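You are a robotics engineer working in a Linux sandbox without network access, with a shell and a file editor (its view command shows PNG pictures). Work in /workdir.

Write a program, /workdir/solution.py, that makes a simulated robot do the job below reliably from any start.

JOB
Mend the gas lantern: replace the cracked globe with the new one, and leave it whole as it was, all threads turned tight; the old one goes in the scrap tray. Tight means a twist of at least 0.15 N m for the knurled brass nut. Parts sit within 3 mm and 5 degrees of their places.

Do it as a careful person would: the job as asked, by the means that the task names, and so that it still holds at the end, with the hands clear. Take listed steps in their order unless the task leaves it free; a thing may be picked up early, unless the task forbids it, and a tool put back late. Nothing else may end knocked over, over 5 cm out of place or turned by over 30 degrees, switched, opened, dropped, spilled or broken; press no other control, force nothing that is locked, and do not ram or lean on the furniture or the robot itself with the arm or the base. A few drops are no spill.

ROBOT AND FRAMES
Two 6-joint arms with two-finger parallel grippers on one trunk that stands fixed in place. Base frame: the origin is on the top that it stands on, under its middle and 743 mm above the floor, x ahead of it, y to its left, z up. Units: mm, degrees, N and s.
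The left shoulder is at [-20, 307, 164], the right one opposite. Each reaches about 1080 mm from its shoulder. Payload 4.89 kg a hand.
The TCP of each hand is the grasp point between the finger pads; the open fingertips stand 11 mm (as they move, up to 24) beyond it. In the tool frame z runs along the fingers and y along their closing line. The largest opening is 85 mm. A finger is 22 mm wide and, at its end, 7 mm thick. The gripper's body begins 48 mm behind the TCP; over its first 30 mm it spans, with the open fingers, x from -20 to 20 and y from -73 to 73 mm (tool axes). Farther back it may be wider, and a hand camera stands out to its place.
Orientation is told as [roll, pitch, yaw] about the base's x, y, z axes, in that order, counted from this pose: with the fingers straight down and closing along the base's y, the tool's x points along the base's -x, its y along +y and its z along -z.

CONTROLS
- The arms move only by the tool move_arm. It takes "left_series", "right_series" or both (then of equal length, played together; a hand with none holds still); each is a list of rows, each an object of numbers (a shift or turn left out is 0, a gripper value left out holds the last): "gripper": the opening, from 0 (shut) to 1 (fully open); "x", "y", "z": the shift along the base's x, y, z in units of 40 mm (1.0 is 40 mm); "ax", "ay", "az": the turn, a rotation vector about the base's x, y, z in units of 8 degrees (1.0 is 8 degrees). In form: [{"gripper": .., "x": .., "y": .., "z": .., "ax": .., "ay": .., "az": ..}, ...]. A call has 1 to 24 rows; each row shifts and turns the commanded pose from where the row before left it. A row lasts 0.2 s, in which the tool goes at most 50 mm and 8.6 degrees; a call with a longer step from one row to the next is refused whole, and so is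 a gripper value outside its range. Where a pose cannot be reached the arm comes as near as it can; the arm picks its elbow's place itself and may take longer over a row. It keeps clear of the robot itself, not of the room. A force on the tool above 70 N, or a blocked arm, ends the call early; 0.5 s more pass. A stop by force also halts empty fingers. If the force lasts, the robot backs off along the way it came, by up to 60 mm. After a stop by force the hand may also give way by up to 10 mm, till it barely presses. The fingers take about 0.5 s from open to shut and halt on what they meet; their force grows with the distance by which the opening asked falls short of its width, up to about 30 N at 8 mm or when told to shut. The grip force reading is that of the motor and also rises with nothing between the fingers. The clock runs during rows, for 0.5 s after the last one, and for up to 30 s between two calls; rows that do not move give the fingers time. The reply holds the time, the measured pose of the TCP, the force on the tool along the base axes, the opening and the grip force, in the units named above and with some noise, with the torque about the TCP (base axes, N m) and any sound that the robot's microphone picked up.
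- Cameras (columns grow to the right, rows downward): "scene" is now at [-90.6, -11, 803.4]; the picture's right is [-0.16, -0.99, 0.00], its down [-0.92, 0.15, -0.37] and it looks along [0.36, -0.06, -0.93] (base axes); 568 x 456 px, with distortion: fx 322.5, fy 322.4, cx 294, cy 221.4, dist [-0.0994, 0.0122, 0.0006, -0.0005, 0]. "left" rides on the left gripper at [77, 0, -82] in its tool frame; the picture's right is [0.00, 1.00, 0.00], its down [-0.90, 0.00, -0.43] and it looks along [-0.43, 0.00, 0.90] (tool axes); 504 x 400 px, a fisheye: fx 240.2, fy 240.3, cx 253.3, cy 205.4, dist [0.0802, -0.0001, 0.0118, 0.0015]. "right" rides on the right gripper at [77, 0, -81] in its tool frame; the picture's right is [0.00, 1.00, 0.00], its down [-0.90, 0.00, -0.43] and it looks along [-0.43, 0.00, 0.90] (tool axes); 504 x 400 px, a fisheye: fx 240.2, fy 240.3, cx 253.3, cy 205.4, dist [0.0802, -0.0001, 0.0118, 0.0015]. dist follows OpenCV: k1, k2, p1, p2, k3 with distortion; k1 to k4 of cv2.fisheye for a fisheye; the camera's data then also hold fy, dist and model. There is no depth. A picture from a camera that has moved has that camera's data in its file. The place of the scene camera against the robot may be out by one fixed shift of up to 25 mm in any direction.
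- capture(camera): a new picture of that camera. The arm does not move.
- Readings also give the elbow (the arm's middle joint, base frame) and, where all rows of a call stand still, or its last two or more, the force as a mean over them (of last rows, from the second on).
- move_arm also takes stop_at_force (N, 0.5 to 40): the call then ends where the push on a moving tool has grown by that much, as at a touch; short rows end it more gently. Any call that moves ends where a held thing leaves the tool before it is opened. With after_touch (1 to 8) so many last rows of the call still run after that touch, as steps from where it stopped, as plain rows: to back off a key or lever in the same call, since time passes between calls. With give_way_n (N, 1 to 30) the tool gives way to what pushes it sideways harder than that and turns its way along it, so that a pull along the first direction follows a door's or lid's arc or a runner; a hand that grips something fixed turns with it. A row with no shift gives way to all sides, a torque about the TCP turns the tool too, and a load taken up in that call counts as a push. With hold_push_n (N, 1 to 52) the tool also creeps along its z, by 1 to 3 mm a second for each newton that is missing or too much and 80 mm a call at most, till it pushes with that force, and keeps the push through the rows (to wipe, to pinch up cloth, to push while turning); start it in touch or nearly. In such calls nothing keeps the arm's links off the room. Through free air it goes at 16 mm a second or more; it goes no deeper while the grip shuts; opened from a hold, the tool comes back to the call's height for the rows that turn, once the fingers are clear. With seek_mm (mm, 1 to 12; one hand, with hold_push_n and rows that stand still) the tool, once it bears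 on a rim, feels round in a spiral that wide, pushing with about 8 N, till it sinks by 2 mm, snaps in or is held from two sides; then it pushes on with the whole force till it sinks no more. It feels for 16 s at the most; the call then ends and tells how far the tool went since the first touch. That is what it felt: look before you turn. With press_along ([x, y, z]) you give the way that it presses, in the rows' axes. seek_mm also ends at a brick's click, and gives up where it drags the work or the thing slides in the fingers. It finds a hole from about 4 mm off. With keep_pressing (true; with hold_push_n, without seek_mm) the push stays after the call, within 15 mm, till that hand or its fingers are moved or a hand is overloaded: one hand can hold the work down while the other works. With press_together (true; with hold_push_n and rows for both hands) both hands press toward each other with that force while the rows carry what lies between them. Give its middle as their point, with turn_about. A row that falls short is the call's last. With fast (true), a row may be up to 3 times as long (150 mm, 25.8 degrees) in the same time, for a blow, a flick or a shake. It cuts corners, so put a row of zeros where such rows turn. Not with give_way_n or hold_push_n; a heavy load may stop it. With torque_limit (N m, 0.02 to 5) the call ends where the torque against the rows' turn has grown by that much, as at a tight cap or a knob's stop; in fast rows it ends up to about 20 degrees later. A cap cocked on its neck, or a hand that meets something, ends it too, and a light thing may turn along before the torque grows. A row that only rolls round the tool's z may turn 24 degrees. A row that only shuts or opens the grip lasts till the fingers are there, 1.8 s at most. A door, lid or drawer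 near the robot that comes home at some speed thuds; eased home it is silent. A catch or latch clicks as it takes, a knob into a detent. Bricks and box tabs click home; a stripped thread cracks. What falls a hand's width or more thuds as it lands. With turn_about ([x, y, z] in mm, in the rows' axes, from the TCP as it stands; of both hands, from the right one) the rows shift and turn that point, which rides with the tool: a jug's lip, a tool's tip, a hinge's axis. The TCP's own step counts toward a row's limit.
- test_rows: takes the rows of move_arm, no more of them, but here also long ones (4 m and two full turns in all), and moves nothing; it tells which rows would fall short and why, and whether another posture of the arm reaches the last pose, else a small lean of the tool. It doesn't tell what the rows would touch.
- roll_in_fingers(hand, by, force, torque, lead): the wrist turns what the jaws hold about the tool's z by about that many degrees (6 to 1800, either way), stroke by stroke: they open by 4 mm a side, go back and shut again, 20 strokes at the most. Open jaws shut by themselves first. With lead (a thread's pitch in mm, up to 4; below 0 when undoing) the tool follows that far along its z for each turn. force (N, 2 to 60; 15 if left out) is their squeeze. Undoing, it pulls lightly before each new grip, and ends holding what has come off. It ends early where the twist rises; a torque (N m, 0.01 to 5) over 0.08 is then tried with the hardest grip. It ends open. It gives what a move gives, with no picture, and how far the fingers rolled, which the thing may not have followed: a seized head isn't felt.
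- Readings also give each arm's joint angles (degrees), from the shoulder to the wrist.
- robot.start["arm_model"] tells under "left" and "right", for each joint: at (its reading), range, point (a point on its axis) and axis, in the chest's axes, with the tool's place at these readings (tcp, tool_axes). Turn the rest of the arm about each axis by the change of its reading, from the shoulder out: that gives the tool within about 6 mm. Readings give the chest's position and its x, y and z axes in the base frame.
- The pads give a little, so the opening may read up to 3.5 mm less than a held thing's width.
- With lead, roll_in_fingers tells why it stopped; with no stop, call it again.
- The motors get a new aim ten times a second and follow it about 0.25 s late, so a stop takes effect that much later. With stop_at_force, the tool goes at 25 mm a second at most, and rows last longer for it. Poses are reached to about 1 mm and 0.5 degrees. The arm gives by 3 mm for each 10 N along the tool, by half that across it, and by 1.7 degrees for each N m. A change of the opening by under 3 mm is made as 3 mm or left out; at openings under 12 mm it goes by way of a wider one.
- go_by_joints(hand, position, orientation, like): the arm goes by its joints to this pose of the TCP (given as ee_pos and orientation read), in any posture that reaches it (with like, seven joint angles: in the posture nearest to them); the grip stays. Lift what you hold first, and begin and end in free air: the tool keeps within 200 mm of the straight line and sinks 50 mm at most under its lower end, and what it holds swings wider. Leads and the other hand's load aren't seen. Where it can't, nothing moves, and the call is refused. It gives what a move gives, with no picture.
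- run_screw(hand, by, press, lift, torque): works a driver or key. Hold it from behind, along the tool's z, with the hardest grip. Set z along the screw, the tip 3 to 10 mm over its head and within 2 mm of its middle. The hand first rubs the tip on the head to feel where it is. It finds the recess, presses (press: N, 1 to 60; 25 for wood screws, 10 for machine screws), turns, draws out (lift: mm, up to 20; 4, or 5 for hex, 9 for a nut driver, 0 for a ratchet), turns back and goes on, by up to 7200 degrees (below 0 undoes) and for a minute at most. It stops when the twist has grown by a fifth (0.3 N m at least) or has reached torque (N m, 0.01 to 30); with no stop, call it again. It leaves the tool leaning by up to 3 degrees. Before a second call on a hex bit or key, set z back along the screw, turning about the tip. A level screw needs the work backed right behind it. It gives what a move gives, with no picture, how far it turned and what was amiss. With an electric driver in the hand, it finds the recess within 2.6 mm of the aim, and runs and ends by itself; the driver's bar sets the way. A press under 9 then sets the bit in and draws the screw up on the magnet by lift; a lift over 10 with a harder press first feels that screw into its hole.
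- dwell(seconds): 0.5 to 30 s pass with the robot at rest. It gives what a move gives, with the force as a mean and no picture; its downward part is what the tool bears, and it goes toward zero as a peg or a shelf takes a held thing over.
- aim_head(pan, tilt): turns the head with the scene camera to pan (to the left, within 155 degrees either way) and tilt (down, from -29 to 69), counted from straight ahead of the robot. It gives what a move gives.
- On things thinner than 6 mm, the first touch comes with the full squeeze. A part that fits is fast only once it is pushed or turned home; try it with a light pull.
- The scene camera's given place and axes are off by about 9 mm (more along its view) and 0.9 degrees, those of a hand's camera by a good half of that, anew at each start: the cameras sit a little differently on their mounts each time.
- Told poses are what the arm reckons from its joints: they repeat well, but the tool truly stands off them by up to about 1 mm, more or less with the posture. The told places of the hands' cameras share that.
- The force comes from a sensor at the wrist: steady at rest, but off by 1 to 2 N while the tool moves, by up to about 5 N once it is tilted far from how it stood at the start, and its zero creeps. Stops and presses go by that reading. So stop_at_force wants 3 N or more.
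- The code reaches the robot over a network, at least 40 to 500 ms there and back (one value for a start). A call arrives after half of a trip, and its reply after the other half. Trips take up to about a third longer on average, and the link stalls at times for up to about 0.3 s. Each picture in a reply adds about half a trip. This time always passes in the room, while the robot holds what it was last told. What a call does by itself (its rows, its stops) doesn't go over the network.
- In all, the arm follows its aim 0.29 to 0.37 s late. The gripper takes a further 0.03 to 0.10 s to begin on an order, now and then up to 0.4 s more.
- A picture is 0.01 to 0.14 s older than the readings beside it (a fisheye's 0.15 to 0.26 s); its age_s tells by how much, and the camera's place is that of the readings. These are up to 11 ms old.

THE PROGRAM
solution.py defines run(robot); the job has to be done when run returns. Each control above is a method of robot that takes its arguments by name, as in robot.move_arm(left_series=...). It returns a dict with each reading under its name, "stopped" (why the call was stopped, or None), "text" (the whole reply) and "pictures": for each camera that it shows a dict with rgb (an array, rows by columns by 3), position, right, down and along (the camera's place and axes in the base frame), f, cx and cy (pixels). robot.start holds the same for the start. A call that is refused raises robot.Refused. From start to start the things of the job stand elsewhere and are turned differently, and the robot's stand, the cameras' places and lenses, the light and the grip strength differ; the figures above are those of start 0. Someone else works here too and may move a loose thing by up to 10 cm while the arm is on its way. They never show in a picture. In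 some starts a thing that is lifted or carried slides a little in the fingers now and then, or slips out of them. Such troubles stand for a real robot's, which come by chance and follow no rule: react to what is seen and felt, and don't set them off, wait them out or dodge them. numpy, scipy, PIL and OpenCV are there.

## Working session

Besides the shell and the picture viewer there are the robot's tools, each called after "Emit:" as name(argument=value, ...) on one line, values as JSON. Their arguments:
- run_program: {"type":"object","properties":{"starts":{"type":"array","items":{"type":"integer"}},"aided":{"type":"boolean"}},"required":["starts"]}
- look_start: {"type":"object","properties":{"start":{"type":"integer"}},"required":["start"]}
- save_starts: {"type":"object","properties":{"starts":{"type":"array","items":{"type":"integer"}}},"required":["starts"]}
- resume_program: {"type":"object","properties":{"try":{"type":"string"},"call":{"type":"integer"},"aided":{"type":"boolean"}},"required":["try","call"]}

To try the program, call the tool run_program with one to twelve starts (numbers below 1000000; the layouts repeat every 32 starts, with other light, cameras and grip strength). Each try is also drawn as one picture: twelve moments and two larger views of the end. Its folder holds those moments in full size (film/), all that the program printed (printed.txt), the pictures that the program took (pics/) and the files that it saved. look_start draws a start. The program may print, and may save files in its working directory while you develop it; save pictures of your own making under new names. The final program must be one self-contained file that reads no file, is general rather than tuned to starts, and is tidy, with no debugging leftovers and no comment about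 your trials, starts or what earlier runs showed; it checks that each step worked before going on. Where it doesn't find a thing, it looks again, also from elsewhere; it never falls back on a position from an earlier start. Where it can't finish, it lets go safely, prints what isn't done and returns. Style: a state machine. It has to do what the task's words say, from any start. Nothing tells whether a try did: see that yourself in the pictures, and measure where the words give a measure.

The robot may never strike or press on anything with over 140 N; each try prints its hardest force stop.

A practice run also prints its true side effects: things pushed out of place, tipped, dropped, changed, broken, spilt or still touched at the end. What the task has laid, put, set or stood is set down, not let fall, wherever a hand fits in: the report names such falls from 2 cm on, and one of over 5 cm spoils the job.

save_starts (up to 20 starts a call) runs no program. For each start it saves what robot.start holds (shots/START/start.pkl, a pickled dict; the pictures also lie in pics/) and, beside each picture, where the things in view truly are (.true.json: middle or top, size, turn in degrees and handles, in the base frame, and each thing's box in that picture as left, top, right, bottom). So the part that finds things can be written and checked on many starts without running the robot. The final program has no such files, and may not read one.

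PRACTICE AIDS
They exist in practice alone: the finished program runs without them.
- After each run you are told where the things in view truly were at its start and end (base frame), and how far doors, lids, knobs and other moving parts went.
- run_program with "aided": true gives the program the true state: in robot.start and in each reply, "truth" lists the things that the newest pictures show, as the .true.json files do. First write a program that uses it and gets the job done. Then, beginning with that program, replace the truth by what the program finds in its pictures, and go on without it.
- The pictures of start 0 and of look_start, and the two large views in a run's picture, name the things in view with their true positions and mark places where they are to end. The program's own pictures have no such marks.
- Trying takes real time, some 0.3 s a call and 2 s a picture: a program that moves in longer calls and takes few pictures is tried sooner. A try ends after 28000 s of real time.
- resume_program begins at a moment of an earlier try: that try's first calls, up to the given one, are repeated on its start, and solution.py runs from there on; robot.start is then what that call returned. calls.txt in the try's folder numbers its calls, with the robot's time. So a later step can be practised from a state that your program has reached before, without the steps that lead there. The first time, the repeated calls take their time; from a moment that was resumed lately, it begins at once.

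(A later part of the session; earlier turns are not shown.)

```bash
cd /workdir && cat src/f_scene.py src/g_rig.py
```

```text
# -------------------------------------------------------------------- scene

@dataclass(eq=False)
class Thing:
    """What is known of a thing.

    step: spacing of the grid on which it is searched for.
    freedom: how far a fit may change its height, its tilt and its yaw.
    scores: the least match at which it counts as still in its place, and as found in a new one.
    views: while it is lost, the pictures taken since.
    """
    name: str
    shape: Shape
    step: float
    freedom: tuple
    scores: tuple
    pose: np.ndarray = None
    lost: bool = False
    views: list = field(default_factory=list)

    @property
    def top(self):
        return self.top_in(self.pose)

    def top_in(self, pose):
        return pose[:3] + self.shape.patches[:, 2].max() * axis_of(pose)

    def ranged(self, pose, view, point, normal):
        """A picture tells direction far better than distance: slide the top along the line of sight into a plane."""
        sight = self.top_in(pose) - view.place
        return pose + np.r_[sight * dot(point - self.top_in(pose), normal) / dot(sight, normal), 0, 0, 0]

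    def fit(self, views, centre, radius, step, rises=(0,), freedom=None, solids=()):
        """The pose round centre and outside the solids that fits the views best, and its score."""
        height, tilt, yaw = np.maximum(freedom or self.freedom, 0.01)
        across = step * np.arange(-(radius // step), radius // step + 1)
        poses = centre + grid(across, across, rises, [0], [0], range(0, 90, 15) if yaw > 1 else [0])
        for gap in solids:
            poses = poses[gap(poses[:, :3]) > 10]
        return search(views, self.shape, poses, [0.7 * step, 0.7 * step, 0.7 * height, 1.2 * tilt, 1.2 * tilt, 3 * yaw],
                      [3, 3, height, tilt, tilt, yaw])


@dataclass(eq=False)
class Part(Thing):
    """A part of the lantern: its width in the fingers, the TCP's height over its foot, its foot's over the table."""
    width: float = 0.0
    grip_height: float = 0.0
    seat: float = 0.0

    @property
    def opening(self):
        return self.width + 24

    def hold(self, pitch):
        """The hold from above, with the tool pitched about the fingers' closing line."""
        axes = turn([0, pitch, 0]) @ FINGERS_DOWN
        pads = self.grip_height - 15 + 9 * abs(np.sin(np.radians(pitch)))
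        return pads * UP - 15 * axes[:, 2], axes


class Scene:
    """Where the things are, as far as pictures and touch have told."""

    MIDDLE, EXTENT = np.array([200.0, 0.0, 0.0]), 520

    def __init__(self, shoulders):
        self.arm_feet = [at_height(shoulder, 0) for shoulder in shoulders]
        self.plates = [block(foot, 0, *Arm.PLATE) for foot in self.arm_feet]
        self.robot_feet = HEAD_STAND + [pillar(foot, 80, 150) for foot in self.arm_feet]
        self.table = 0.0
        self.lantern = Thing("lantern", lantern_shape(True, NUT_TIGHT), 8, (0, 0, 0), (0.2, 0.27))
        self.tray = Thing("scrap tray", TRAY, 12, (0, 0, 3), (0.3, 0.5))
        self.nut = Part("nut", NUT, 5, (3, 4, 0), (0.2, 0.38), width=28, grip_height=28, seat=NUT_LOOSE)
        self.hood = Part("hood", HOOD, 6, (3, 1.5, 0), (0.2, 0.28), width=36, grip_height=45, seat=HOOD_SEAT)
        self.old_globe, self.new_globe = (
            Part(name, GLOBE, 6, (3, tilt, 0), scores, width=58, grip_height=73, seat=GLOBE_SEAT)
            for name, tilt, scores in (("cracked globe", 0, (0.16, 0.3)), ("new globe", 6, (0.22, 0.42))))
        self.parts = [self.nut, self.hood, self.old_globe, self.new_globe]
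        self.mounted = {self.old_globe: GLOBE_SEAT, self.hood: HOOD_SEAT, self.nut: NUT_TIGHT}
        self.leaflet = None
        self.overview = []

    @property
    def things(self):
        return [self.lantern, self.tray] + self.parts

    def known(self, things):
        return [thing for thing in things if thing.pose is not None]

    def on_axis(self, height):
        return at_height(self.lantern.pose, self.table + height)

    def restack(self):
        """Bring the mounted parts' poses and the lantern's look in line with their heights."""
        for part, height in self.mounted.items():
            part.pose = upright(self.on_axis(height))
        self.lantern.shape = lantern_shape(self.hood in self.mounted, self.mounted.get(self.nut))

    def mount(self, part, height):
        self.mounted[part] = height
        self.restack()

    def in_tray(self, part):
        offset = (part.pose[:3] - self.tray.pose[:3]) @ frame_of(self.tray.pose)
        return np.abs(offset[:2]).max() < TRAY_WIDTH / 2 - 22 and offset[2] < TRAY_HEIGHT / 2

    def lift_at(self, pose):
        """How far a part in this pose has to go straight up to be in free air."""
        on_rod = level_distance(pose, self.lantern.pose) < 20
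        return max(self.table + ROD_TOP + 30 - pose[2], 45.0) if on_rod else 55.0

    def obstacles(self, without=()):
        found = HEAD_STAND + ([self.leaflet] if self.leaflet else [])
        for thing in self.known(thing for thing in self.things if thing not in without):
            if thing is self.lantern:
                found += [pillar(thing.pose, *size) for size in ((60, 62), (38, 108), (12, ROD_TOP))]
            elif thing is self.tray:
                found.append(fence(thing.pose[:3], thing.pose[5], TRAY_WIDTH, TRAY_HEIGHT))
            else:
                found.append(pillar(thing.top, thing.shape.radius + level_distance(thing.top, thing.pose), 0))
        return found

    def spot_lantern(self, views):
        """Find the lantern roughly, in pictures of cameras whose mounts are not yet measured."""
        across = range(-self.EXTENT, self.EXTENT, 8)
        poses = upright(self.MIDDLE + grid(across, across, [self.table]))
        pose, score = max((search([view], self.lantern.shape, poses, [6, 6, 14, 0, 0, 0], None) for view in views),
                          key=lambda found: found[1])
        self.lantern.lost = score < 0.25
        if not self.lantern.lost:
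            self.lantern.pose = upright(at_height(pose, self.table))
            self.restack()
        return not self.lantern.lost

    def spot_leaflet(self, views, margin):
        """Note the leaflet's stand as an obstacle, if the views show one."""
        places = grid(range(-400, 700, 20), range(-500, 501, 20), [self.table], range(-180, 180, 8))
        pose, score = search([view.behind(self.known([self.lantern])) for view in views], LEAFLET,
                             upright(places[:, :3], places[:, 3]), [14, 14, 5, 0, 0, 5], None)
        if score > 0.42:
            self.leaflet = tent(at_height(pose, self.table), pose[5], 420, 193, (53, 264), margin)

    def fit_mount(self, views):
        """Fit the mount of a camera, and the lantern's place, to views of the lantern from several sides."""
        mount, shape = views[0].mount, self.lantern.shape
        mount[:] = 0
        poses = upright(self.on_axis(0) + grid(range(-36, 37, 6), range(-36, 37, 6), range(-30, 31, 10)))
        fits = [(view, *search([view], shape, poses, [4, 4, 6, 0, 0, 0], [5, 5, 5, 0.01, 0.01, 0.01]))
                for view in views]
        weights = np.repeat([max(score, 0.01) ** 4 for _, _, score in fits], 3)
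        terms = np.vstack([np.hstack([np.eye(3, 2), -view.told_axes]) for view, _, _ in fits])
        seen = np.concatenate([pose[:3] - self.table * UP for _, pose, _ in fits])
        x, y, *mount[:3] = np.linalg.lstsq(weights[:, None] * terms, weights * seen, rcond=None)[0]
        pose = refine(views, shape, upright([x, y, self.table]), [10, 10, 0.01, 0.01, 0.01, 0.01],
                      mount_spread=[4, 4, 8, 0.4, 0.4, 0.4])
        if min(shape.match([view], pose[None])[0] for view in views) < self.lantern.scores[1]:
            mount[:] = 0
            self.lose(self.lantern)
            raise Trouble("the pictures of the lantern do not agree")
        self.lantern.pose = pose
        self.restack()

    def lose(self, thing, views=()):
        thing.lost, thing.views = True, list(views)

    def locate(self, thing, views, anywhere=False):
        """Search for a thing in its place, round it, or on the whole table; tells whether it was found."""
        others = [other for other in [self.lantern] + self.parts
                  if other is not thing and not other.lost and not (thing is self.lantern and other in self.mounted)]
        clear = [view.behind(self.known(others)) for view in views]
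        rises = (0, 5) if thing in self.parts else (0,)
        fits = []
        if anywhere:
            centre = upright(self.MIDDLE + self.table * UP)
            fits.append(thing.fit(clear, centre, self.EXTENT, thing.step, solids=self.robot_feet))
        if thing.pose is not None:
            centre = np.r_[at_height(thing.pose, self.table), thing.pose[3:]]
            fits += [thing.fit(clear, centre, 12, 3, rises),
                     thing.fit(clear, centre, 130, thing.step * 0.7, solids=self.robot_feet)]
        if thing in self.parts and thing.pose is not None and level_distance(thing.pose, self.lantern.pose) < 30:
            fits.append(thing.fit(views, *self.seat_of(thing), 2, 2, freedom=(1, 0, 0)))
        pose, score = max(fits, key=lambda found: found[1])
        moved = thing.pose is None or level_distance(thing.top_in(pose), thing.top) > 12
        if score < thing.scores[int(moved)]:
            return False
        thing.lost, thing.views = False, []
        self.mounted.pop(thing, None)
        if pose[2] - self.table > GLOBE_SEAT / 2:
            self.mounted[thing] = thing.seat
        else:
            thing.pose = self.standing(thing, pose, views) if thing in self.parts else pose
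        self.restack()
        return True

    def standing(self, part, pose, views):
        """The pose near a fitted one in which the part stands: on the table, on a board, or leaning on its edge."""
        height, lean = pose[2] - self.table, angle_between(axis_of(pose), UP)
        if lean > 3.5:
            level = part.shape.radius * np.sin(np.radians(lean))
        else:
            pose = upright(part.top_in(pose) - part.shape.height * UP, pose[5])
            bare = self.bareness(at_height(pose, self.table) + ring(part.shape.radius + 8, count=24), views)
            level = BOARD if height > 2 + 4 * bare else 0.0
        level = level if abs(level - height) < BOARD else height
        return part.ranged(pose, views[-1], part.top_in(pose) + (level - height) * UP, UP)

    @staticmethod
    def bareness(points, views):
        """The share of bare wood among those of the points (along their last axis) that the views show."""
        shown = np.array([view.shows(points) for view in views])
        wood = shown * [view.sample(view.colours["wood"], view.project(points)) for view in views]
        return wood.max(axis=0).sum(axis=-1) / (shown.max(axis=0).sum(axis=-1) + 1)

    def seat_of(self, part):
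        return [upright(self.on_axis(part.seat))]

    def tray_spots(self):
        """Places for a globe in the tray, the middle first unless an arm's plate reaches under it."""
        spots = to_base(self.tray.pose, np.vstack([TRAY_FLOOR * UP, ring(24, TRAY_FLOOR)]))
        room = np.min([gap(spots) for gap in self.plates], axis=0, initial=GLOBE.radius + 5)
        return upright(spots[np.argsort(-room, kind="stable")])

    def table_spots(self, part):
        """Roomy places for a part on bare table among the things that stand on it, the best first."""
        stands = [(foot, 66) for foot in self.arm_feet] + [(np.zeros(3), 58), (self.lantern.pose[:3], 58),
                                                           (self.tray.pose[:3], 70), (self.new_globe.pose[:3], 29)]
        hull = cv2.convexHull(np.vstack([foot + ring(radius) for foot, radius in stands])[:, :2].astype(np.float32))
        across = range(-self.EXTENT, self.EXTENT, 20)
        spots = self.MIDDLE + grid(across, across, [self.table])
        inside = np.array([cv2.pointPolygonTest(hull, spot[:2].tolist(), True) for spot in spots]) - part.shape.radius
        room = np.min([gap(spots) for gap in self.obstacles([part]) + self.plates], axis=0) - part.shape.radius
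        patch = spots[:, None] + np.vstack([ring(part.shape.radius + 12), ring(part.shape.radius / 2)])
        merit = (np.minimum(room, 60) + 0.5 * np.minimum(inside, 50) + 100 * self.bareness(patch, self.overview)
                 - 0.05 * level_distance(spots, self.lantern.pose))
        return upright(spots[[i for i in np.argsort(-merit) if inside[i] > -10 and room[i] > 8][:40:2]])


# ------------------------------------------------------------ getting about

@dataclass
class Option:
    """A way to work at a place: the hand travels to the first stance and works through the others."""
    cost: float
    hand: Hand
    stances: list
    pose: np.ndarray = None
    hold: tuple = None


def raised(stance, lift):
    return stance + [0, 0, lift, 0, 0, 0]


def sampled(ranking):
    """The head of a ranking and ever fewer of the rest, since neighbours tend to fail alike."""
    return [ranking[place] for place in (0, 1, 2, 4, 7, 11, 16, 23, 32, 45, 64) if place < len(ranking)]


class Rig:
    """Both arms in the scene: takes pictures, and goes places without touching anything."""

    LEAST_ROOM, AMPLE_ROOM = 3.0, 30.0

    def __init__(self, robot):
        self.robot = robot
        self.hands = [Hand(robot, name) for name in ("left", "right")]
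        self.scene = Scene([hand.arm.shoulder for hand in self.hands])
        self.active = self.hands[0]
        self.random, self.variety = np.random.default_rng(0), 0.0

    def other(self, hand):
        return self.hands[hand is self.hands[0]]

    def look(self, hand, tare=True):
        """A picture of the hand's camera, with what the robot hides in it marked."""
        hand.rest()
        if tare:
            hand.tare()
        if hand.part:
            hand.part.pose = hand.held_pose
        view = View(self.robot.capture(camera=hand.name)["pictures"][hand.name], hand.mount)
        for middle, axes, half in gripper_boxes(hand.position, hand.axes, hand.opening):
            view.hide_box(middle, axes, half + (1.5 if hand.calibrated else 7))
        other = self.other(hand)
        for limb in hand.limbs(hand.stance)[:3] + other.limbs(other.stance) + [HEAD_POLE]:
            view.hide_capsule(*limb)
        for middle, half in HEAD_FOOT:
            view.hide_box(np.array(middle), np.eye(3), half)
        return view

    def room(self, hand, stances, without=(), opening=None, load=()):
        """Clearance of the stances, supposing that the other arm makes way."""
        other = self.other(hand)
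        return hand.arm.clearance(np.array(stances), self.scene.obstacles([*without, hand.part]),
                                  other.limbs(other.stance)[:1], opening or hand.opening, load)

    def effort(self, hand, stance, room):
        """The cost of working in a stance; after setbacks it varies, so that the next try differs."""
        snags = sum(level_distance(hand.arm.pose(stance)[0], place) < 50 for place in hand.snags)
        return (max(self.AMPLE_ROOM - room, 0) + 0.2 * row_count(hand.stance, stance) + 25 * snags
                + self.random.uniform(0, self.variety))

    def options(self, hand, part, pose, hold, spin_cost=0.0):
        """The ways to have a hold on a part in this pose, with the hold spun about the part's axis."""
        scene, spins = self.scene, np.arange(-180, 180, 15)
        holds = [tool_at(upright(np.zeros(3), spin), hold) for spin in spins]
        stances = np.array([hand.arm.stance(*tool_at(pose, spun)) for spun in holds])
        without = [part, scene.lantern, *scene.mounted] if level_distance(pose, scene.lantern.pose) < 20 else [part]
        lift = scene.lift_at(pose)
        rooms = np.min([self.room(hand, raised(stances, share * lift), without, part.opening)
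                        for share in (0, 0.5, 1)], axis=0)
        return [Option(self.effort(hand, stance, room) + spin_cost * abs(spin), hand,
                       [raised(stance, lift), stance], pose, spun)
                for spin, spun, stance, room in zip(spins, holds, stances, rooms)
                if room >= self.LEAST_ROOM and abs(stance[3]) < 170]

    def free_arc(self, hand, heights, opening):
        """The widest range of twists that the hand has over the lantern at all these heights."""
        scene, twists = self.scene, np.arange(-160.0, 161, 10)
        rooms = np.min([self.room(hand, [hand.arm.stance_at(scene.on_axis(height), twist) for twist in twists],
                                  [scene.lantern, *scene.mounted], opening) for height in heights], axis=0)
        runs = itertools.groupby(zip(twists, rooms), key=lambda pair: pair[1] >= 3 * self.LEAST_ROOM)
        run = max((list(run) for free, run in runs if free), key=len, default=[(0.0, 0.0)])
        return run[0][0], run[-1][0], np.median([room for _, room in run])

    def go(self, options, sight=()):
        """Travel to the cheapest option to which there is a way, and return that option."""
        for option in sampled(sorted(options, key=lambda option: option.cost)):
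            if self.travel(option.hand, option.stances, sight):
                return option
        raise Trouble("there is no free way for the hand")

    def travel(self, hand, stances, sight=()):
        """Go to the first stance if the way there and on through the others is free; tells whether it was.

        sight: capsules that the other arm should get out of, too.
        """
        route = plan_route(hand.stance, stances[0], lambda tried: self.room(hand, tried, load=hand.load))
        if route is None:
            return False
        whole = route + stances[1:]
        if not (self.make_way(hand, fill_in(whole, density=0.7), sight) and hand.can_follow(whole)):
            return False
        self.active = hand
        hand.follow(route)
        return True

    def slip_past(self, hand, stance):
        """Go to a stance while the other arm stays as it is; tells whether there was a way."""
        other, obstacles = self.other(hand), self.scene.obstacles()
        limbs = other.limbs(other.stance)
        route = plan_route(hand.stance, stance, lambda tried: hand.arm.clearance(tried, obstacles, limbs, hand.opening))
        if route is None or not hand.can_follow(route):
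            return False
        hand.follow(route)
        return True

    def make_way(self, hand, stances, sight):
        """Park the other arm clear of these stances, best where it is clear of the later work too."""
        idle, scene, swept = self.other(hand), self.scene, hand.limbs(stances)

        def room(tried, limbs, obstacles=()):
            return idle.arm.clearance(tried, obstacles, limbs, idle.opening)

        own = room(idle.stance, [])[0]
        free = room(idle.stance, swept)[0] >= min(20, own)
        if free and room(idle.stance, sight)[0] >= min(0, own):
            return True
        headings, now = np.arange(-165, 166, 15), idle.arm.heading(*idle.stance[:2])
        berths = grid(headings, (220, 320, 450), (430, 560, 680), [idle.stance[3]], [0], [0])
        berths[:, 0] -= idle.arm.heading(0, berths[:, 1])
        passing = room(berths, hand.limbs(hand.stance), scene.obstacles()).reshape(len(headings), -1).max(axis=1)
        cut_off = [np.any(passing[(headings - now) * (headings - heading) < 0] < 0) for heading in headings]
        needed = room(berths, swept, scene.obstacles())
        costs = ([row_count(idle.stance, berth) for berth in berths] + 0.03 * berths[:, 1]
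                 - 0.5 * np.minimum(needed, 50) - 0.3 * np.minimum(room(berths, sight), 0)
                 + 100 * np.repeat(cut_off, len(berths) // len(headings)))
        for thing in scene.known(thing for thing in scene.things if thing not in scene.mounted):
            later = [hand.arm.stance_at(thing.top + rise * UP, twist) for rise in (20, 150) for twist in (-120, 0, 120)]
            costs -= 0.08 * np.clip(room(berths, hand.limbs(later)), -100, 30)
        best = [i for i in np.argsort(costs) if needed[i] > 10]
        return any(self.slip_past(idle, berths[i]) for i in sampled(best)) or free

    def look_from_above(self, target):
        """Bring a camera over a place on the table and take a picture."""
        hands = [hand for hand in self.hands if hand.calibrated] or self.hands
        hands = [hand for hand in hands if hand.part] or hands
        target, options = at_height(target, self.scene.table), []
        heights = (400, 480) if self.scene.lantern.lost or hands[0].part else (290, 400)
        views = grid((-80, 0, 80), (-80, 0, 80), heights, range(-150, 151, 60))
        for hand in hands:
            if not hand.part and hand.opening < FULL_OPENING - 5:
                hand.grip(FULL_OPENING)
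            stances = [hand.arm.stance_at(target + view[:3], view[3]) for view in views]
            for view, stance, room in zip(views, stances, self.room(hand, stances, load=hand.load)):
                if room > 10 and row_count(hand.stance, stance) > 3:
                    far = 0.1 * (np.hypot(*view[:2]) + view[2])
                    options.append(Option(self.effort(hand, stance, room) + far, hand, [stance]))
        return self.look(self.go(options, [(target, target + 300 * UP, 50)]).hand)
```

```bash
cd /workdir && cat src/a_head.py src/b_arm.py src/c_motion.py
```

```text
"""Mend the gas lantern: nut and hood off, globes swapped, hood and nut on.

Units are mm, degrees, N and N m; places are in the robot's base frame.
The parts of this file: geometry, arm model, path planning, robot driver,
vision, the scene, getting about in it, and the state machine of the job.
"""
import copy
import functools
import itertools
from dataclasses import dataclass, field
from enum import Enum

import cv2
import numpy as np
from scipy.spatial.transform import Rotation

UP = np.array([0.0, 0.0, 1.0])
FINGERS_DOWN = np.diag([-1.0, 1.0, -1.0])
FULL_OPENING = 85.0
TOUCH_DEPTH = 23.6


class Trouble(Exception):
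    """A step did not work."""


# ----------------------------------------------------------------- geometry

def unit(v):
    return v / np.maximum(np.linalg.norm(v, axis=-1, keepdims=True), 1e-9)


def dot(a, b):
    return np.sum(a * b, axis=-1)


def wrap(angle):
    return (angle + 180.0) % 360.0 - 180.0


def turn(rotation_vector):
    return Rotation.from_rotvec(rotation_vector, degrees=True).as_matrix()


def turn_vector(matrix):
    return Rotation.from_matrix(matrix).as_rotvec(degrees=True)


def turn_between(a, b):
    """The shortest rotation vector that takes direction a to direction b."""
    normal = np.cross(a, b)
    return unit(normal) * angle_between(a, b)


def angle_between(a, b):
    return np.degrees(np.arctan2(np.linalg.norm(np.cross(a, b)), dot(a, b)))


def compass(angle):
    """The level unit vector at this angle from the base's x."""
    angle = np.radians(angle)
    return np.stack([np.cos(angle), np.sin(angle), 0.0 * angle], axis=-1)


def bearing(v):
    return np.degrees(np.arctan2(v[..., 1], v[..., 0]))


def level_distance(a, b):
    return np.linalg.norm(np.asarray(a)[..., :2] - np.asarray(b)[..., :2], axis=-1)


def at_height(point, z):
    return np.array([point[0], point[1], z])


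def grid(*ranges):
    return np.stack(np.meshgrid(*ranges, indexing="ij"), axis=-1).reshape(-1, len(ranges)).astype(float)


def ring(radius, height=0.0, count=8):
    return radius * compass(np.arange(count) * 360 / count) + height * UP


# A pose is [x, y, z, tilt x, tilt y, yaw]: the middle of a thing's foot, its
# tilt as a level rotation vector, and its turn about its own axis.
# A hold is the tool's position and axes in the frame of a thing.

def upright(foot, yaw=0.0):
    foot, yaw = np.asarray(foot, float), np.asarray(yaw, float)
    return np.concatenate(np.broadcast_arrays(foot, yaw[..., None] * UP), axis=-1)


def frame_of(poses):
    return turn(poses[..., 3:] * [1, 1, 0]) @ turn(poses[..., 3:] * UP)


def axis_of(pose):
    return frame_of(pose)[:, 2]


def pose_of(foot, frame):
    tilt = turn_between(UP, frame[:, 2])
    return np.r_[foot, tilt[:2], bearing((turn(-tilt) @ frame)[:, 0])]


def to_base(poses, points):
    """Points given in the frames of poses, in the base frame."""
    return poses[..., None, :3] + points @ np.swapaxes(frame_of(poses), -1, -2)


def hold_of(pose, position, axes):
    frame = frame_of(pose)
    return frame.T @ (position - pose[:3]), frame.T @ axes


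def tool_at(pose, hold):
    """The tool's position and axes when it has this hold on a thing in this pose."""
    frame = frame_of(pose)
    return pose[:3] + frame @ hold[0], frame @ hold[1]


# ---------------------------------------------------------------- arm model

def capsule_gap(points, a, b, radius):
    along = b - a
    share = np.clip(dot(points - a, along) / np.maximum(dot(along, along), 1e-9), 0, 1)
    return np.linalg.norm(points - a - share[..., None] * along, axis=-1) - radius


def capsule(a, b, radius):
    """An obstacle is a function that gives the distance of points from it."""
    return lambda points: capsule_gap(points, np.asarray(a, float), np.asarray(b, float), radius)


def outside_gap(*excess):
    excess = np.stack(excess, axis=-1)
    return np.linalg.norm(np.maximum(excess, 0), axis=-1) + np.minimum(excess.max(axis=-1), 0)


def pillar(foot, radius, height):
    return lambda points: outside_gap(level_distance(points, foot) - radius,
                                      points[..., 2] - foot[2] - height)


def block(foot, yaw, length, width, height):
    return lambda points: outside_gap(np.abs((points - foot) @ compass(yaw)) - length / 2,
                                      np.abs((points - foot) @ compass(yaw + 90)) - width / 2,
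                                      points[..., 2] - foot[2] - height)


def fence(foot, yaw, width, height):
    """Thin walls round a square."""
    def gap(points):
        out = np.maximum(np.abs((points - foot) @ compass(yaw)), np.abs((points - foot) @ compass(yaw + 90)))
        return outside_gap(np.abs(out - width / 2) - 2, points[..., 2] - foot[2] - height)
    return gap


def tent(foot, yaw, length, depth, ridge, margin):
    """A ridge roof on a rectangle; ridge is its (y, z) in the rectangle's axes."""
    front, back = unit(np.array([[-ridge[1], ridge[0] + depth / 2], [ridge[1], depth / 2 - ridge[0]]]))

    def gap(points):
        x = (points - foot) @ compass(yaw)
        yz = np.stack([(points - foot) @ compass(yaw + 90), (points - foot)[..., 2]], axis=-1) - ridge
        return outside_gap(np.abs(x) - length / 2, np.max([yz @ front, yz @ back, yz[..., 1]], axis=0)) - margin
    return gap


HEAD_POLE = ((-5, 0, 105), (-155, 0, 760), 25)
HEAD_FOOT = [((-28, 0, 85), (98, 33, 23)), ((0, 0, 25), (42, 42, 35))]
HEAD_STAND = [pillar(np.zeros(3), 58, 45), block(np.array([-28.0, 0, 0]), 0, 196, 66, 108),
              capsule(*HEAD_POLE), capsule((-140, 0, 790), (-140, 0, 850), 75)]


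class Arm:
    """Kinematics and outline of one arm, elbow up and wrist ahead.

    A stance is [bearing, reach, height, twist, lean x, lean y]: the TCP in
    cylinder coordinates about the arm's base, the tool's yaw counted from the
    arm's heading, and its lean as a level rotation vector.
    """

    UPPER, FORE, OFFSET, WRIST, TOOL = 425.0, 392.0, 134.0, 100.0, 242.0
    PLATE = (210.0, 210.0, 12.0)
    KEEP_OFF = 34.0

    def __init__(self, model, chest):
        self.shoulder = np.add(model["point"][0], chest)
        self.side = np.sign(model["axis"][0][2])
        self.limits = np.delete(np.array(model["range"], float), 2, axis=0)

    def heading(self, around, reach):
        return around - self.side * np.degrees(np.arcsin(np.minimum(self.OFFSET / reach, 1.0)))

    def stance(self, position, axes):
        around, reach = bearing(position - self.shoulder), level_distance(position, self.shoulder)
        heading = self.heading(around, reach)
        lean = turn_between(-UP, axes[:, 2])
        yaw = bearing(-(turn(-lean) @ axes)[:, 0])
        around += wrap(heading) - heading
        return np.array([around, reach, position[2], wrap(yaw - heading), lean[0], lean[1]])

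    def stance_at(self, position, twist):
        return np.r_[self.stance(position, FINGERS_DOWN)[:3], twist, 0, 0]

    def pose(self, stance):
        """Position and tool axes of one stance or of many."""
        around, reach, height, twist, lean_x, lean_y = np.moveaxis(stance, -1, 0)
        position = (at_height(self.shoulder, 0) + reach[..., None] * compass(around)
                    + height[..., None] * UP)
        yaw = self.heading(around, reach) + twist
        lean = np.stack([lean_x, lean_y, 0 * lean_x], axis=-1)
        return position, turn(lean) @ turn(yaw[..., None] * UP) @ FINGERS_DOWN

    def links(self, stances, opening, load=()):
        """Which stances are in reach, and for each stance the capsules round links and load.

        load: capsules in the tool's frame.
        """
        tcp, axes = self.pose(stances)
        x, y, z = np.moveaxis(axes, -1, 0)
        centre = tcp - self.TOOL * z
        reach = level_distance(centre, self.shoulder)
        around = stances[:, 0] + wrap(bearing(centre - self.shoulder) - stances[:, 0])
        heading = self.heading(around, reach)
        ahead, aside = compass(heading), self.side * compass(heading + 90)
        down = unit(z - dot(z, aside)[:, None] * aside)
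        link = np.cross(down, compass(heading + 90))
        wrist = centre - self.OFFSET * aside - self.WRIST * link
        span = wrist - self.shoulder
        bend = np.arccos(np.clip((dot(span, span) - self.UPPER ** 2 - self.FORE ** 2)
                                 / (2 * self.UPPER * self.FORE), -1, 1))
        lift = (np.arctan2(dot(span, ahead), span[:, 2])
                - np.arctan2(self.FORE * np.sin(bend), self.UPPER + self.FORE * np.cos(bend)))
        shoulder = self.shoulder + 0 * tcp
        elbow = shoulder + self.UPPER * (np.sin(lift)[:, None] * ahead + np.cos(lift)[:, None] * UP)
        pitch = np.arctan2(-link[:, 2], dot(link, ahead))
        roll = np.arctan2(dot(np.cross(x, link), z), -dot(x, link))
        joints = np.column_stack([self.side * heading, np.degrees(np.column_stack(
            [lift, bend, lift + bend - pitch, np.arccos(dot(z, aside)), self.side * roll]))])
        in_reach = (np.all((joints > self.limits[:, 0] + 2) & (joints < self.limits[:, 1] - 2), axis=1)
                    & (reach > self.OFFSET + 12) & (joints[:, 2] > 18))
        tip = (opening / 2 + 2) * y
        knuckle = (opening / 4 + 32) * y
        return in_reach, {
            "column": (shoulder - 150 * UP, shoulder + 15 * UP, 66),
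            "shoulder": (shoulder + 38 * aside, shoulder + 158 * aside, 62),
            "upper arm": (shoulder + 138 * aside, elbow + 138 * aside, 50),
            "elbow": (elbow + 27 * aside, elbow + 147 * aside, 58),
            "forearm": (elbow + 7 * aside, wrist + 7 * aside + 12 * unit(wrist - elbow), 60),
            "wrist": (wrist - 13 * aside, wrist + 127 * aside, 42),
            "wrist link": (centre - 120 * link, centre, 42),
            "hand": (centre - 20 * z, tcp - 90 * z, 41),
            "camera": (tcp + 45 * x - 115 * z, tcp + 82 * x - 98 * z, 28),
            "knuckles": (tcp - 60 * z - knuckle, tcp - 60 * z + knuckle, 22),
            "finger": (tcp - 50 * z + knuckle, tcp + 4 * z + tip, 13),
            "thumb": (tcp - 50 * z - knuckle, tcp + 4 * z - tip, 13),
            **{f"load {i}": (tcp + axes @ a, tcp + axes @ b, radius) for i, (a, b, radius) in enumerate(load)},
        }

    def clearance(self, stances, obstacles, limbs, opening, load=()):
        """For each stance the room left to the obstacles, to the other arm's limbs and to the arm itself.

        The controller keeps links KEEP_OFF apart; what is left beyond that counts threefold.
        """
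        in_reach, links = self.links(np.atleast_2d(stances), opening, load)
        centres, radii, order = [], [], []
        for index, (a, b, radius) in enumerate(list(links.values())[1:], start=1):
            count = 2 + int(np.linalg.norm(b[0] - a[0]) / (0.8 * radius))
            centres.append(np.linspace(a, b, count, axis=1))
            radii += [radius] * count
            order += [index] * count
        centres, radii, order = np.concatenate(centres, axis=1), np.array(radii), np.array(order)
        to_links = [capsule_gap(centres, *limb) - radii for limb in limbs]
        for name, first in (("column", "wrist"), ("shoulder", "wrist"), ("upper arm", "wrist"), ("forearm", "hand")):
            a, b, radius = links[name]
            far = order >= list(links).index(first)
            to_links.append(capsule_gap(centres[:, far], a[:, None], b[:, None], radius) - radii[far])
        gaps = [obstacle(centres) - radii for obstacle in obstacles] + [3 * (gap - self.KEEP_OFF) for gap in to_links]
        return np.where(in_reach, np.min([gap.min(axis=1) for gap in gaps], axis=0), -200.0)


# ------------------------------------------------------------ path planning

ROW_SHIFT, ROW_TURN, ROW_ROLL = 42.0, 8.0, 23.5
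CARRY_SHIFT = 30.0


def row_count(a, b, shift=ROW_SHIFT):
    """How many rows the way between two stances takes."""
    step = b - a
    if np.abs(step).sum() - abs(step[3]) < 1e-6:
        return abs(step[3]) / ROW_ROLL
    length = np.linalg.norm([np.radians(step[0]) * max(a[1], b[1]), step[1], step[2]])
    return max(length / shift, np.linalg.norm([abs(step[0] + step[3]), *step[4:]]) / ROW_TURN)


def fill_in(corners, shift=ROW_SHIFT, density=1.0):
    pieces = [np.linspace(a, b, int(np.ceil(density * row_count(a, b, shift))) + 1)[1:]
              for a, b in zip(corners, corners[1:])]
    return np.vstack([corners[0]] + pieces)


def routes(start, goal):
    """Ways from one stance to another as lists of corners, the quickest first."""
    found = [[start, goal]]
    (low, high), middle = sorted([start[2], goal[2]]), (start + goal) / 2
    heights = [high + rise for rise in (-300, -200, -100, 0, 40, 90, 150, 220, 300) if high + rise >= low]
    for height, steep, timing in itertools.product(heights, (True, False), ("along", "first", "last", "halfway")):
        up, over = start.copy(), goal.copy()
        if steep:
            up[2] = over[2] = height
        leave, arrive = up.copy(), over.copy()
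        if timing == "first":
            leave[3] = goal[3]
        if timing == "last":
            arrive[3] = start[3]
        for detour, shares in itertools.product((0, 60, -60, 130, -130, 220, -220), ((0.5, 0.5), (0.1, 0.9))):
            ways = [leave + share * (arrive - leave) for share in shares]
            for way, twist in zip(ways, (start[3], goal[3])):
                way[1:4] = max(middle[1] + detour, Arm.OFFSET + 30), height, twist if timing == "halfway" else way[3]
            found.append([start, up, leave, *ways, arrive, over, goal])
    return sorted(found, key=lambda way: sum(row_count(a, b) for a, b in zip(way, way[1:])))


def plan_route(start, goal, clearance):
    """The quickest route that keeps a margin; near its ends it may be as close as they are."""
    ends = np.array([start, goal])
    end_gaps = clearance(ends)

    def places(stances):
        return stances[:, 1:2] * compass(stances[:, 0]) + 0.15 * stances[:, 2:3] * UP

    @functools.cache
    def margin_of(a, b):
        stances = fill_in([np.array(a), np.array(b)], density=3.0)
        gaps, away = clearance(stances), np.linalg.norm(places(stances)[:, None] - places(ends), axis=-1)
        return gaps[gaps < np.min(end_gaps - 4 + 0.2 * away, axis=1)].min(initial=np.inf)

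    ways = routes(start, goal) if end_gaps[1] >= 0 else []
    for margin, corners in itertools.product((24.0, 10.0), ways):
        if all(margin_of(tuple(a), tuple(b)) >= margin for a, b in zip(corners, corners[1:])):
            return corners
    return None


# ------------------------------------------------------------- robot driver

def row(shift=(0, 0, 0), rotation=(0, 0, 0), opening=None):
    values = np.r_[np.divide(shift, 40.0), np.divide(rotation, 8.0)]
    result = dict(zip(("x", "y", "z", "ax", "ay", "az"), values.tolist()))
    if opening is not None:
        result["gripper"] = float(np.clip(opening / FULL_OPENING, 0, 1))
    return result


def pause(count):
    return [row()] * count


class Hand:
    """One arm with its gripper: readings, and moves that keep track of the commanded pose (the aim).

    clamped is the part that the fingers are shut on, part the one that moves with them.
    snags are the places where the hand was held up.
    """

    GIVE = np.array([0.15, 0.15, 0.3])

    def __init__(self, robot, name):
        self.robot, self.name = robot, name
        self.arm = Arm(robot.start["arm_model"][name], robot.start["chest position"])
        self.reply = robot.start
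        self.force_zero, self.torque_zero = np.zeros(3), 0.0
        self.aim, self.aim_axes = self.position, self.axes
        self.free_height = self.aim[2]
        self.mount, self.calibrated = np.zeros(6), False
        self.clamped = self.part = self.hold = None
        self.snags = []

    def reading(self, key):
        return np.array(self.reply[f"{self.name}_{key}"], float)

    @property
    def position(self):
        return self.reading("ee_pos")

    @property
    def axes(self):
        return Rotation.from_euler("xyz", self.reading("orientation"), degrees=True).as_matrix() @ FINGERS_DOWN

    @property
    def stance(self):
        return self.arm.stance(self.aim, self.aim_axes)

    @property
    def opening(self):
        return float(self.reading("gripper_width"))

    @property
    def force(self):
        return self.reading("wrist_force") - self.force_zero

    @property
    def torque(self):
        return self.reading("torque")[2] - self.torque_zero

    @property
    def held_pose(self):
        frame = self.axes @ self.hold[1].T
        return pose_of(self.position - frame @ self.hold[0], frame)

    @property
    def load(self):
        """Capsules across the foot of the held part, in the tool's frame."""
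        if self.part is None:
            return []
        ends = (ring(self.part.shape.radius - 8, 10) - self.hold[0]) @ self.hold[1]
        return [(a, b, 12) for a, b in zip(ends[:4], ends[4:])]

    def limbs(self, stances):
        """Capsules round arm and load in these stances, from the fixed column outward."""
        _, links = self.arm.links(np.atleast_2d(stances), self.opening, self.load)
        return [(a, b, radius) for starts, ends, radius in links.values() for a, b in zip(starts, ends)]

    def rest(self):
        self.reply = self.robot.dwell(seconds=0.5)

    def tare(self):
        self.force_zero, self.torque_zero = self.reading("wrist_force"), self.reading("torque")[2]

    def snag(self, message):
        self.snags.append(self.position)
        return Trouble(message)

    def play(self, rows, **options):
        """Run rows; tells whether they ran to their end without a stop."""
        for first in range(0, len(rows), 24):
            batch = rows[first:first + 24]
            self.reply = self.robot.move_arm(**{f"{self.name}_series": batch}, **options)
            for step in batch:
                self.aim = self.aim + [40 * step[key] for key in ("x", "y", "z")]
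                self.aim_axes = turn([8 * step[key] for key in ("ax", "ay", "az")]) @ self.aim_axes
            self._follow_reading()
            if "blocked" in (self.reply["stopped"] or ""):
                raise self.snag(f"the {self.name} arm met something")
            if self.reply["stopped"]:
                return False
        return True

    def _follow_reading(self):
        """Stops and presses move the commanded pose; take that over from the readings."""
        unloaded = self.position - self.GIVE * self.force
        self.aim = np.where(np.abs(unloaded - self.aim) > 1.5, unloaded, self.aim)
        error = turn_vector(self.axes @ self.aim_axes.T)
        self.aim_axes = turn(np.where(np.abs(error) > 1.5, error, 0)) @ self.aim_axes

    def line(self, target, axes=None, shift=CARRY_SHIFT):
        way = np.asarray(target) - self.aim
        rotation = np.zeros(3) if axes is None else turn_vector(axes @ self.aim_axes.T)
        count = 1 + int(max(np.linalg.norm(way) / shift, np.linalg.norm(rotation) / ROW_TURN))
        return [row(way / count, rotation / count)] * count

    def move(self, target, axes=None, shift=CARRY_SHIFT):
        self.play(self.line(target, axes, shift))
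        self._expect(target)

    def feel(self, target, force=5.0, shift=4.0):
        """Go slowly toward the target; tells whether the tool touched something."""
        return not self.play(self.line(target, shift=shift), stop_at_force=force)

    def _steps(self, stances):
        positions, axes = self.arm.pose(stances)
        return zip(np.diff(positions, axis=0), (turn_vector(b @ a.T) for a, b in zip(axes, axes[1:])), axes[:, :, 2])

    def can_follow(self, corners):
        stances = fill_in(corners)
        stances = stances[np.linspace(0, len(stances) - 1, np.clip(len(stances), 2, 25)).round().astype(int)]
        rows = [row(way, rotation) for way, rotation, _ in self._steps(stances)]
        return f"{self.name} hand would fall short" not in self.robot.test_rows(**{f"{self.name}_series": rows})

    def follow(self, corners):
        rows = []
        for way, rotation, along in self._steps(fill_in(corners, CARRY_SHIFT if self.part else ROW_SHIFT)):
            only_rolls = np.linalg.norm(way) < 1e-6 and abs(unit(rotation) @ along) > 0.9999
            count = 1 + int(max(np.linalg.norm(way) / 48, np.linalg.norm(rotation) / (23.9 if only_rolls else 8.4)))
            rows += [row(way / count, rotation / count)] * count
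        self.play(rows)
        self.free_height = self.aim[2]
        self._expect(self.arm.pose(corners[-1])[0])

    def _expect(self, target):
        if self.reply["stopped"] or np.linalg.norm(self.position - target) > 6:
            raise Trouble(f"the {self.name} hand did not end its move ({self.reply['stopped'] or 'it fell short'})")

    def rise(self):
        """Go straight back up to where the last way through free air ended."""
        self.move(at_height(self.aim, max(self.aim[2], self.free_height)), shift=20.0)

    def grip(self, opening):
        self.play([row(opening=opening)])

    def spans(self, part):
        return abs(self.opening - part.width) < 4.5

    def clamp(self, part):
        """Squeeze a part fully, yet so that empty fingers would stay apart."""
        self.grip(part.width - 14)
        self.clamped = part
        if not self.spans(part):
            raise Trouble(f"the fingers did not close on the {part.name}")

    def note_hold(self, part):
        self.part, self.hold = part, hold_of(part.pose, self.position, self.axes)

    def let_go(self, opening):
        """Take the push off, then open."""
        self.play([row((self.position[2] - self.aim[2]) * UP), row(), row(opening=opening)])
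        self.clamped = self.part = self.hold = None
        if self.opening < min(opening, FULL_OPENING) - 4:
            self.grip(opening)

    def roll(self, angle, step=ROW_ROLL, rise=0.0):
        """Rows that turn the tool about its own axis, anticlockwise as seen from behind it."""
        count = 1 + int(abs(angle) / step)
        back = -self.aim_axes[:, 2]
        return [row(rise / count * back, angle / count * back)] * count
```

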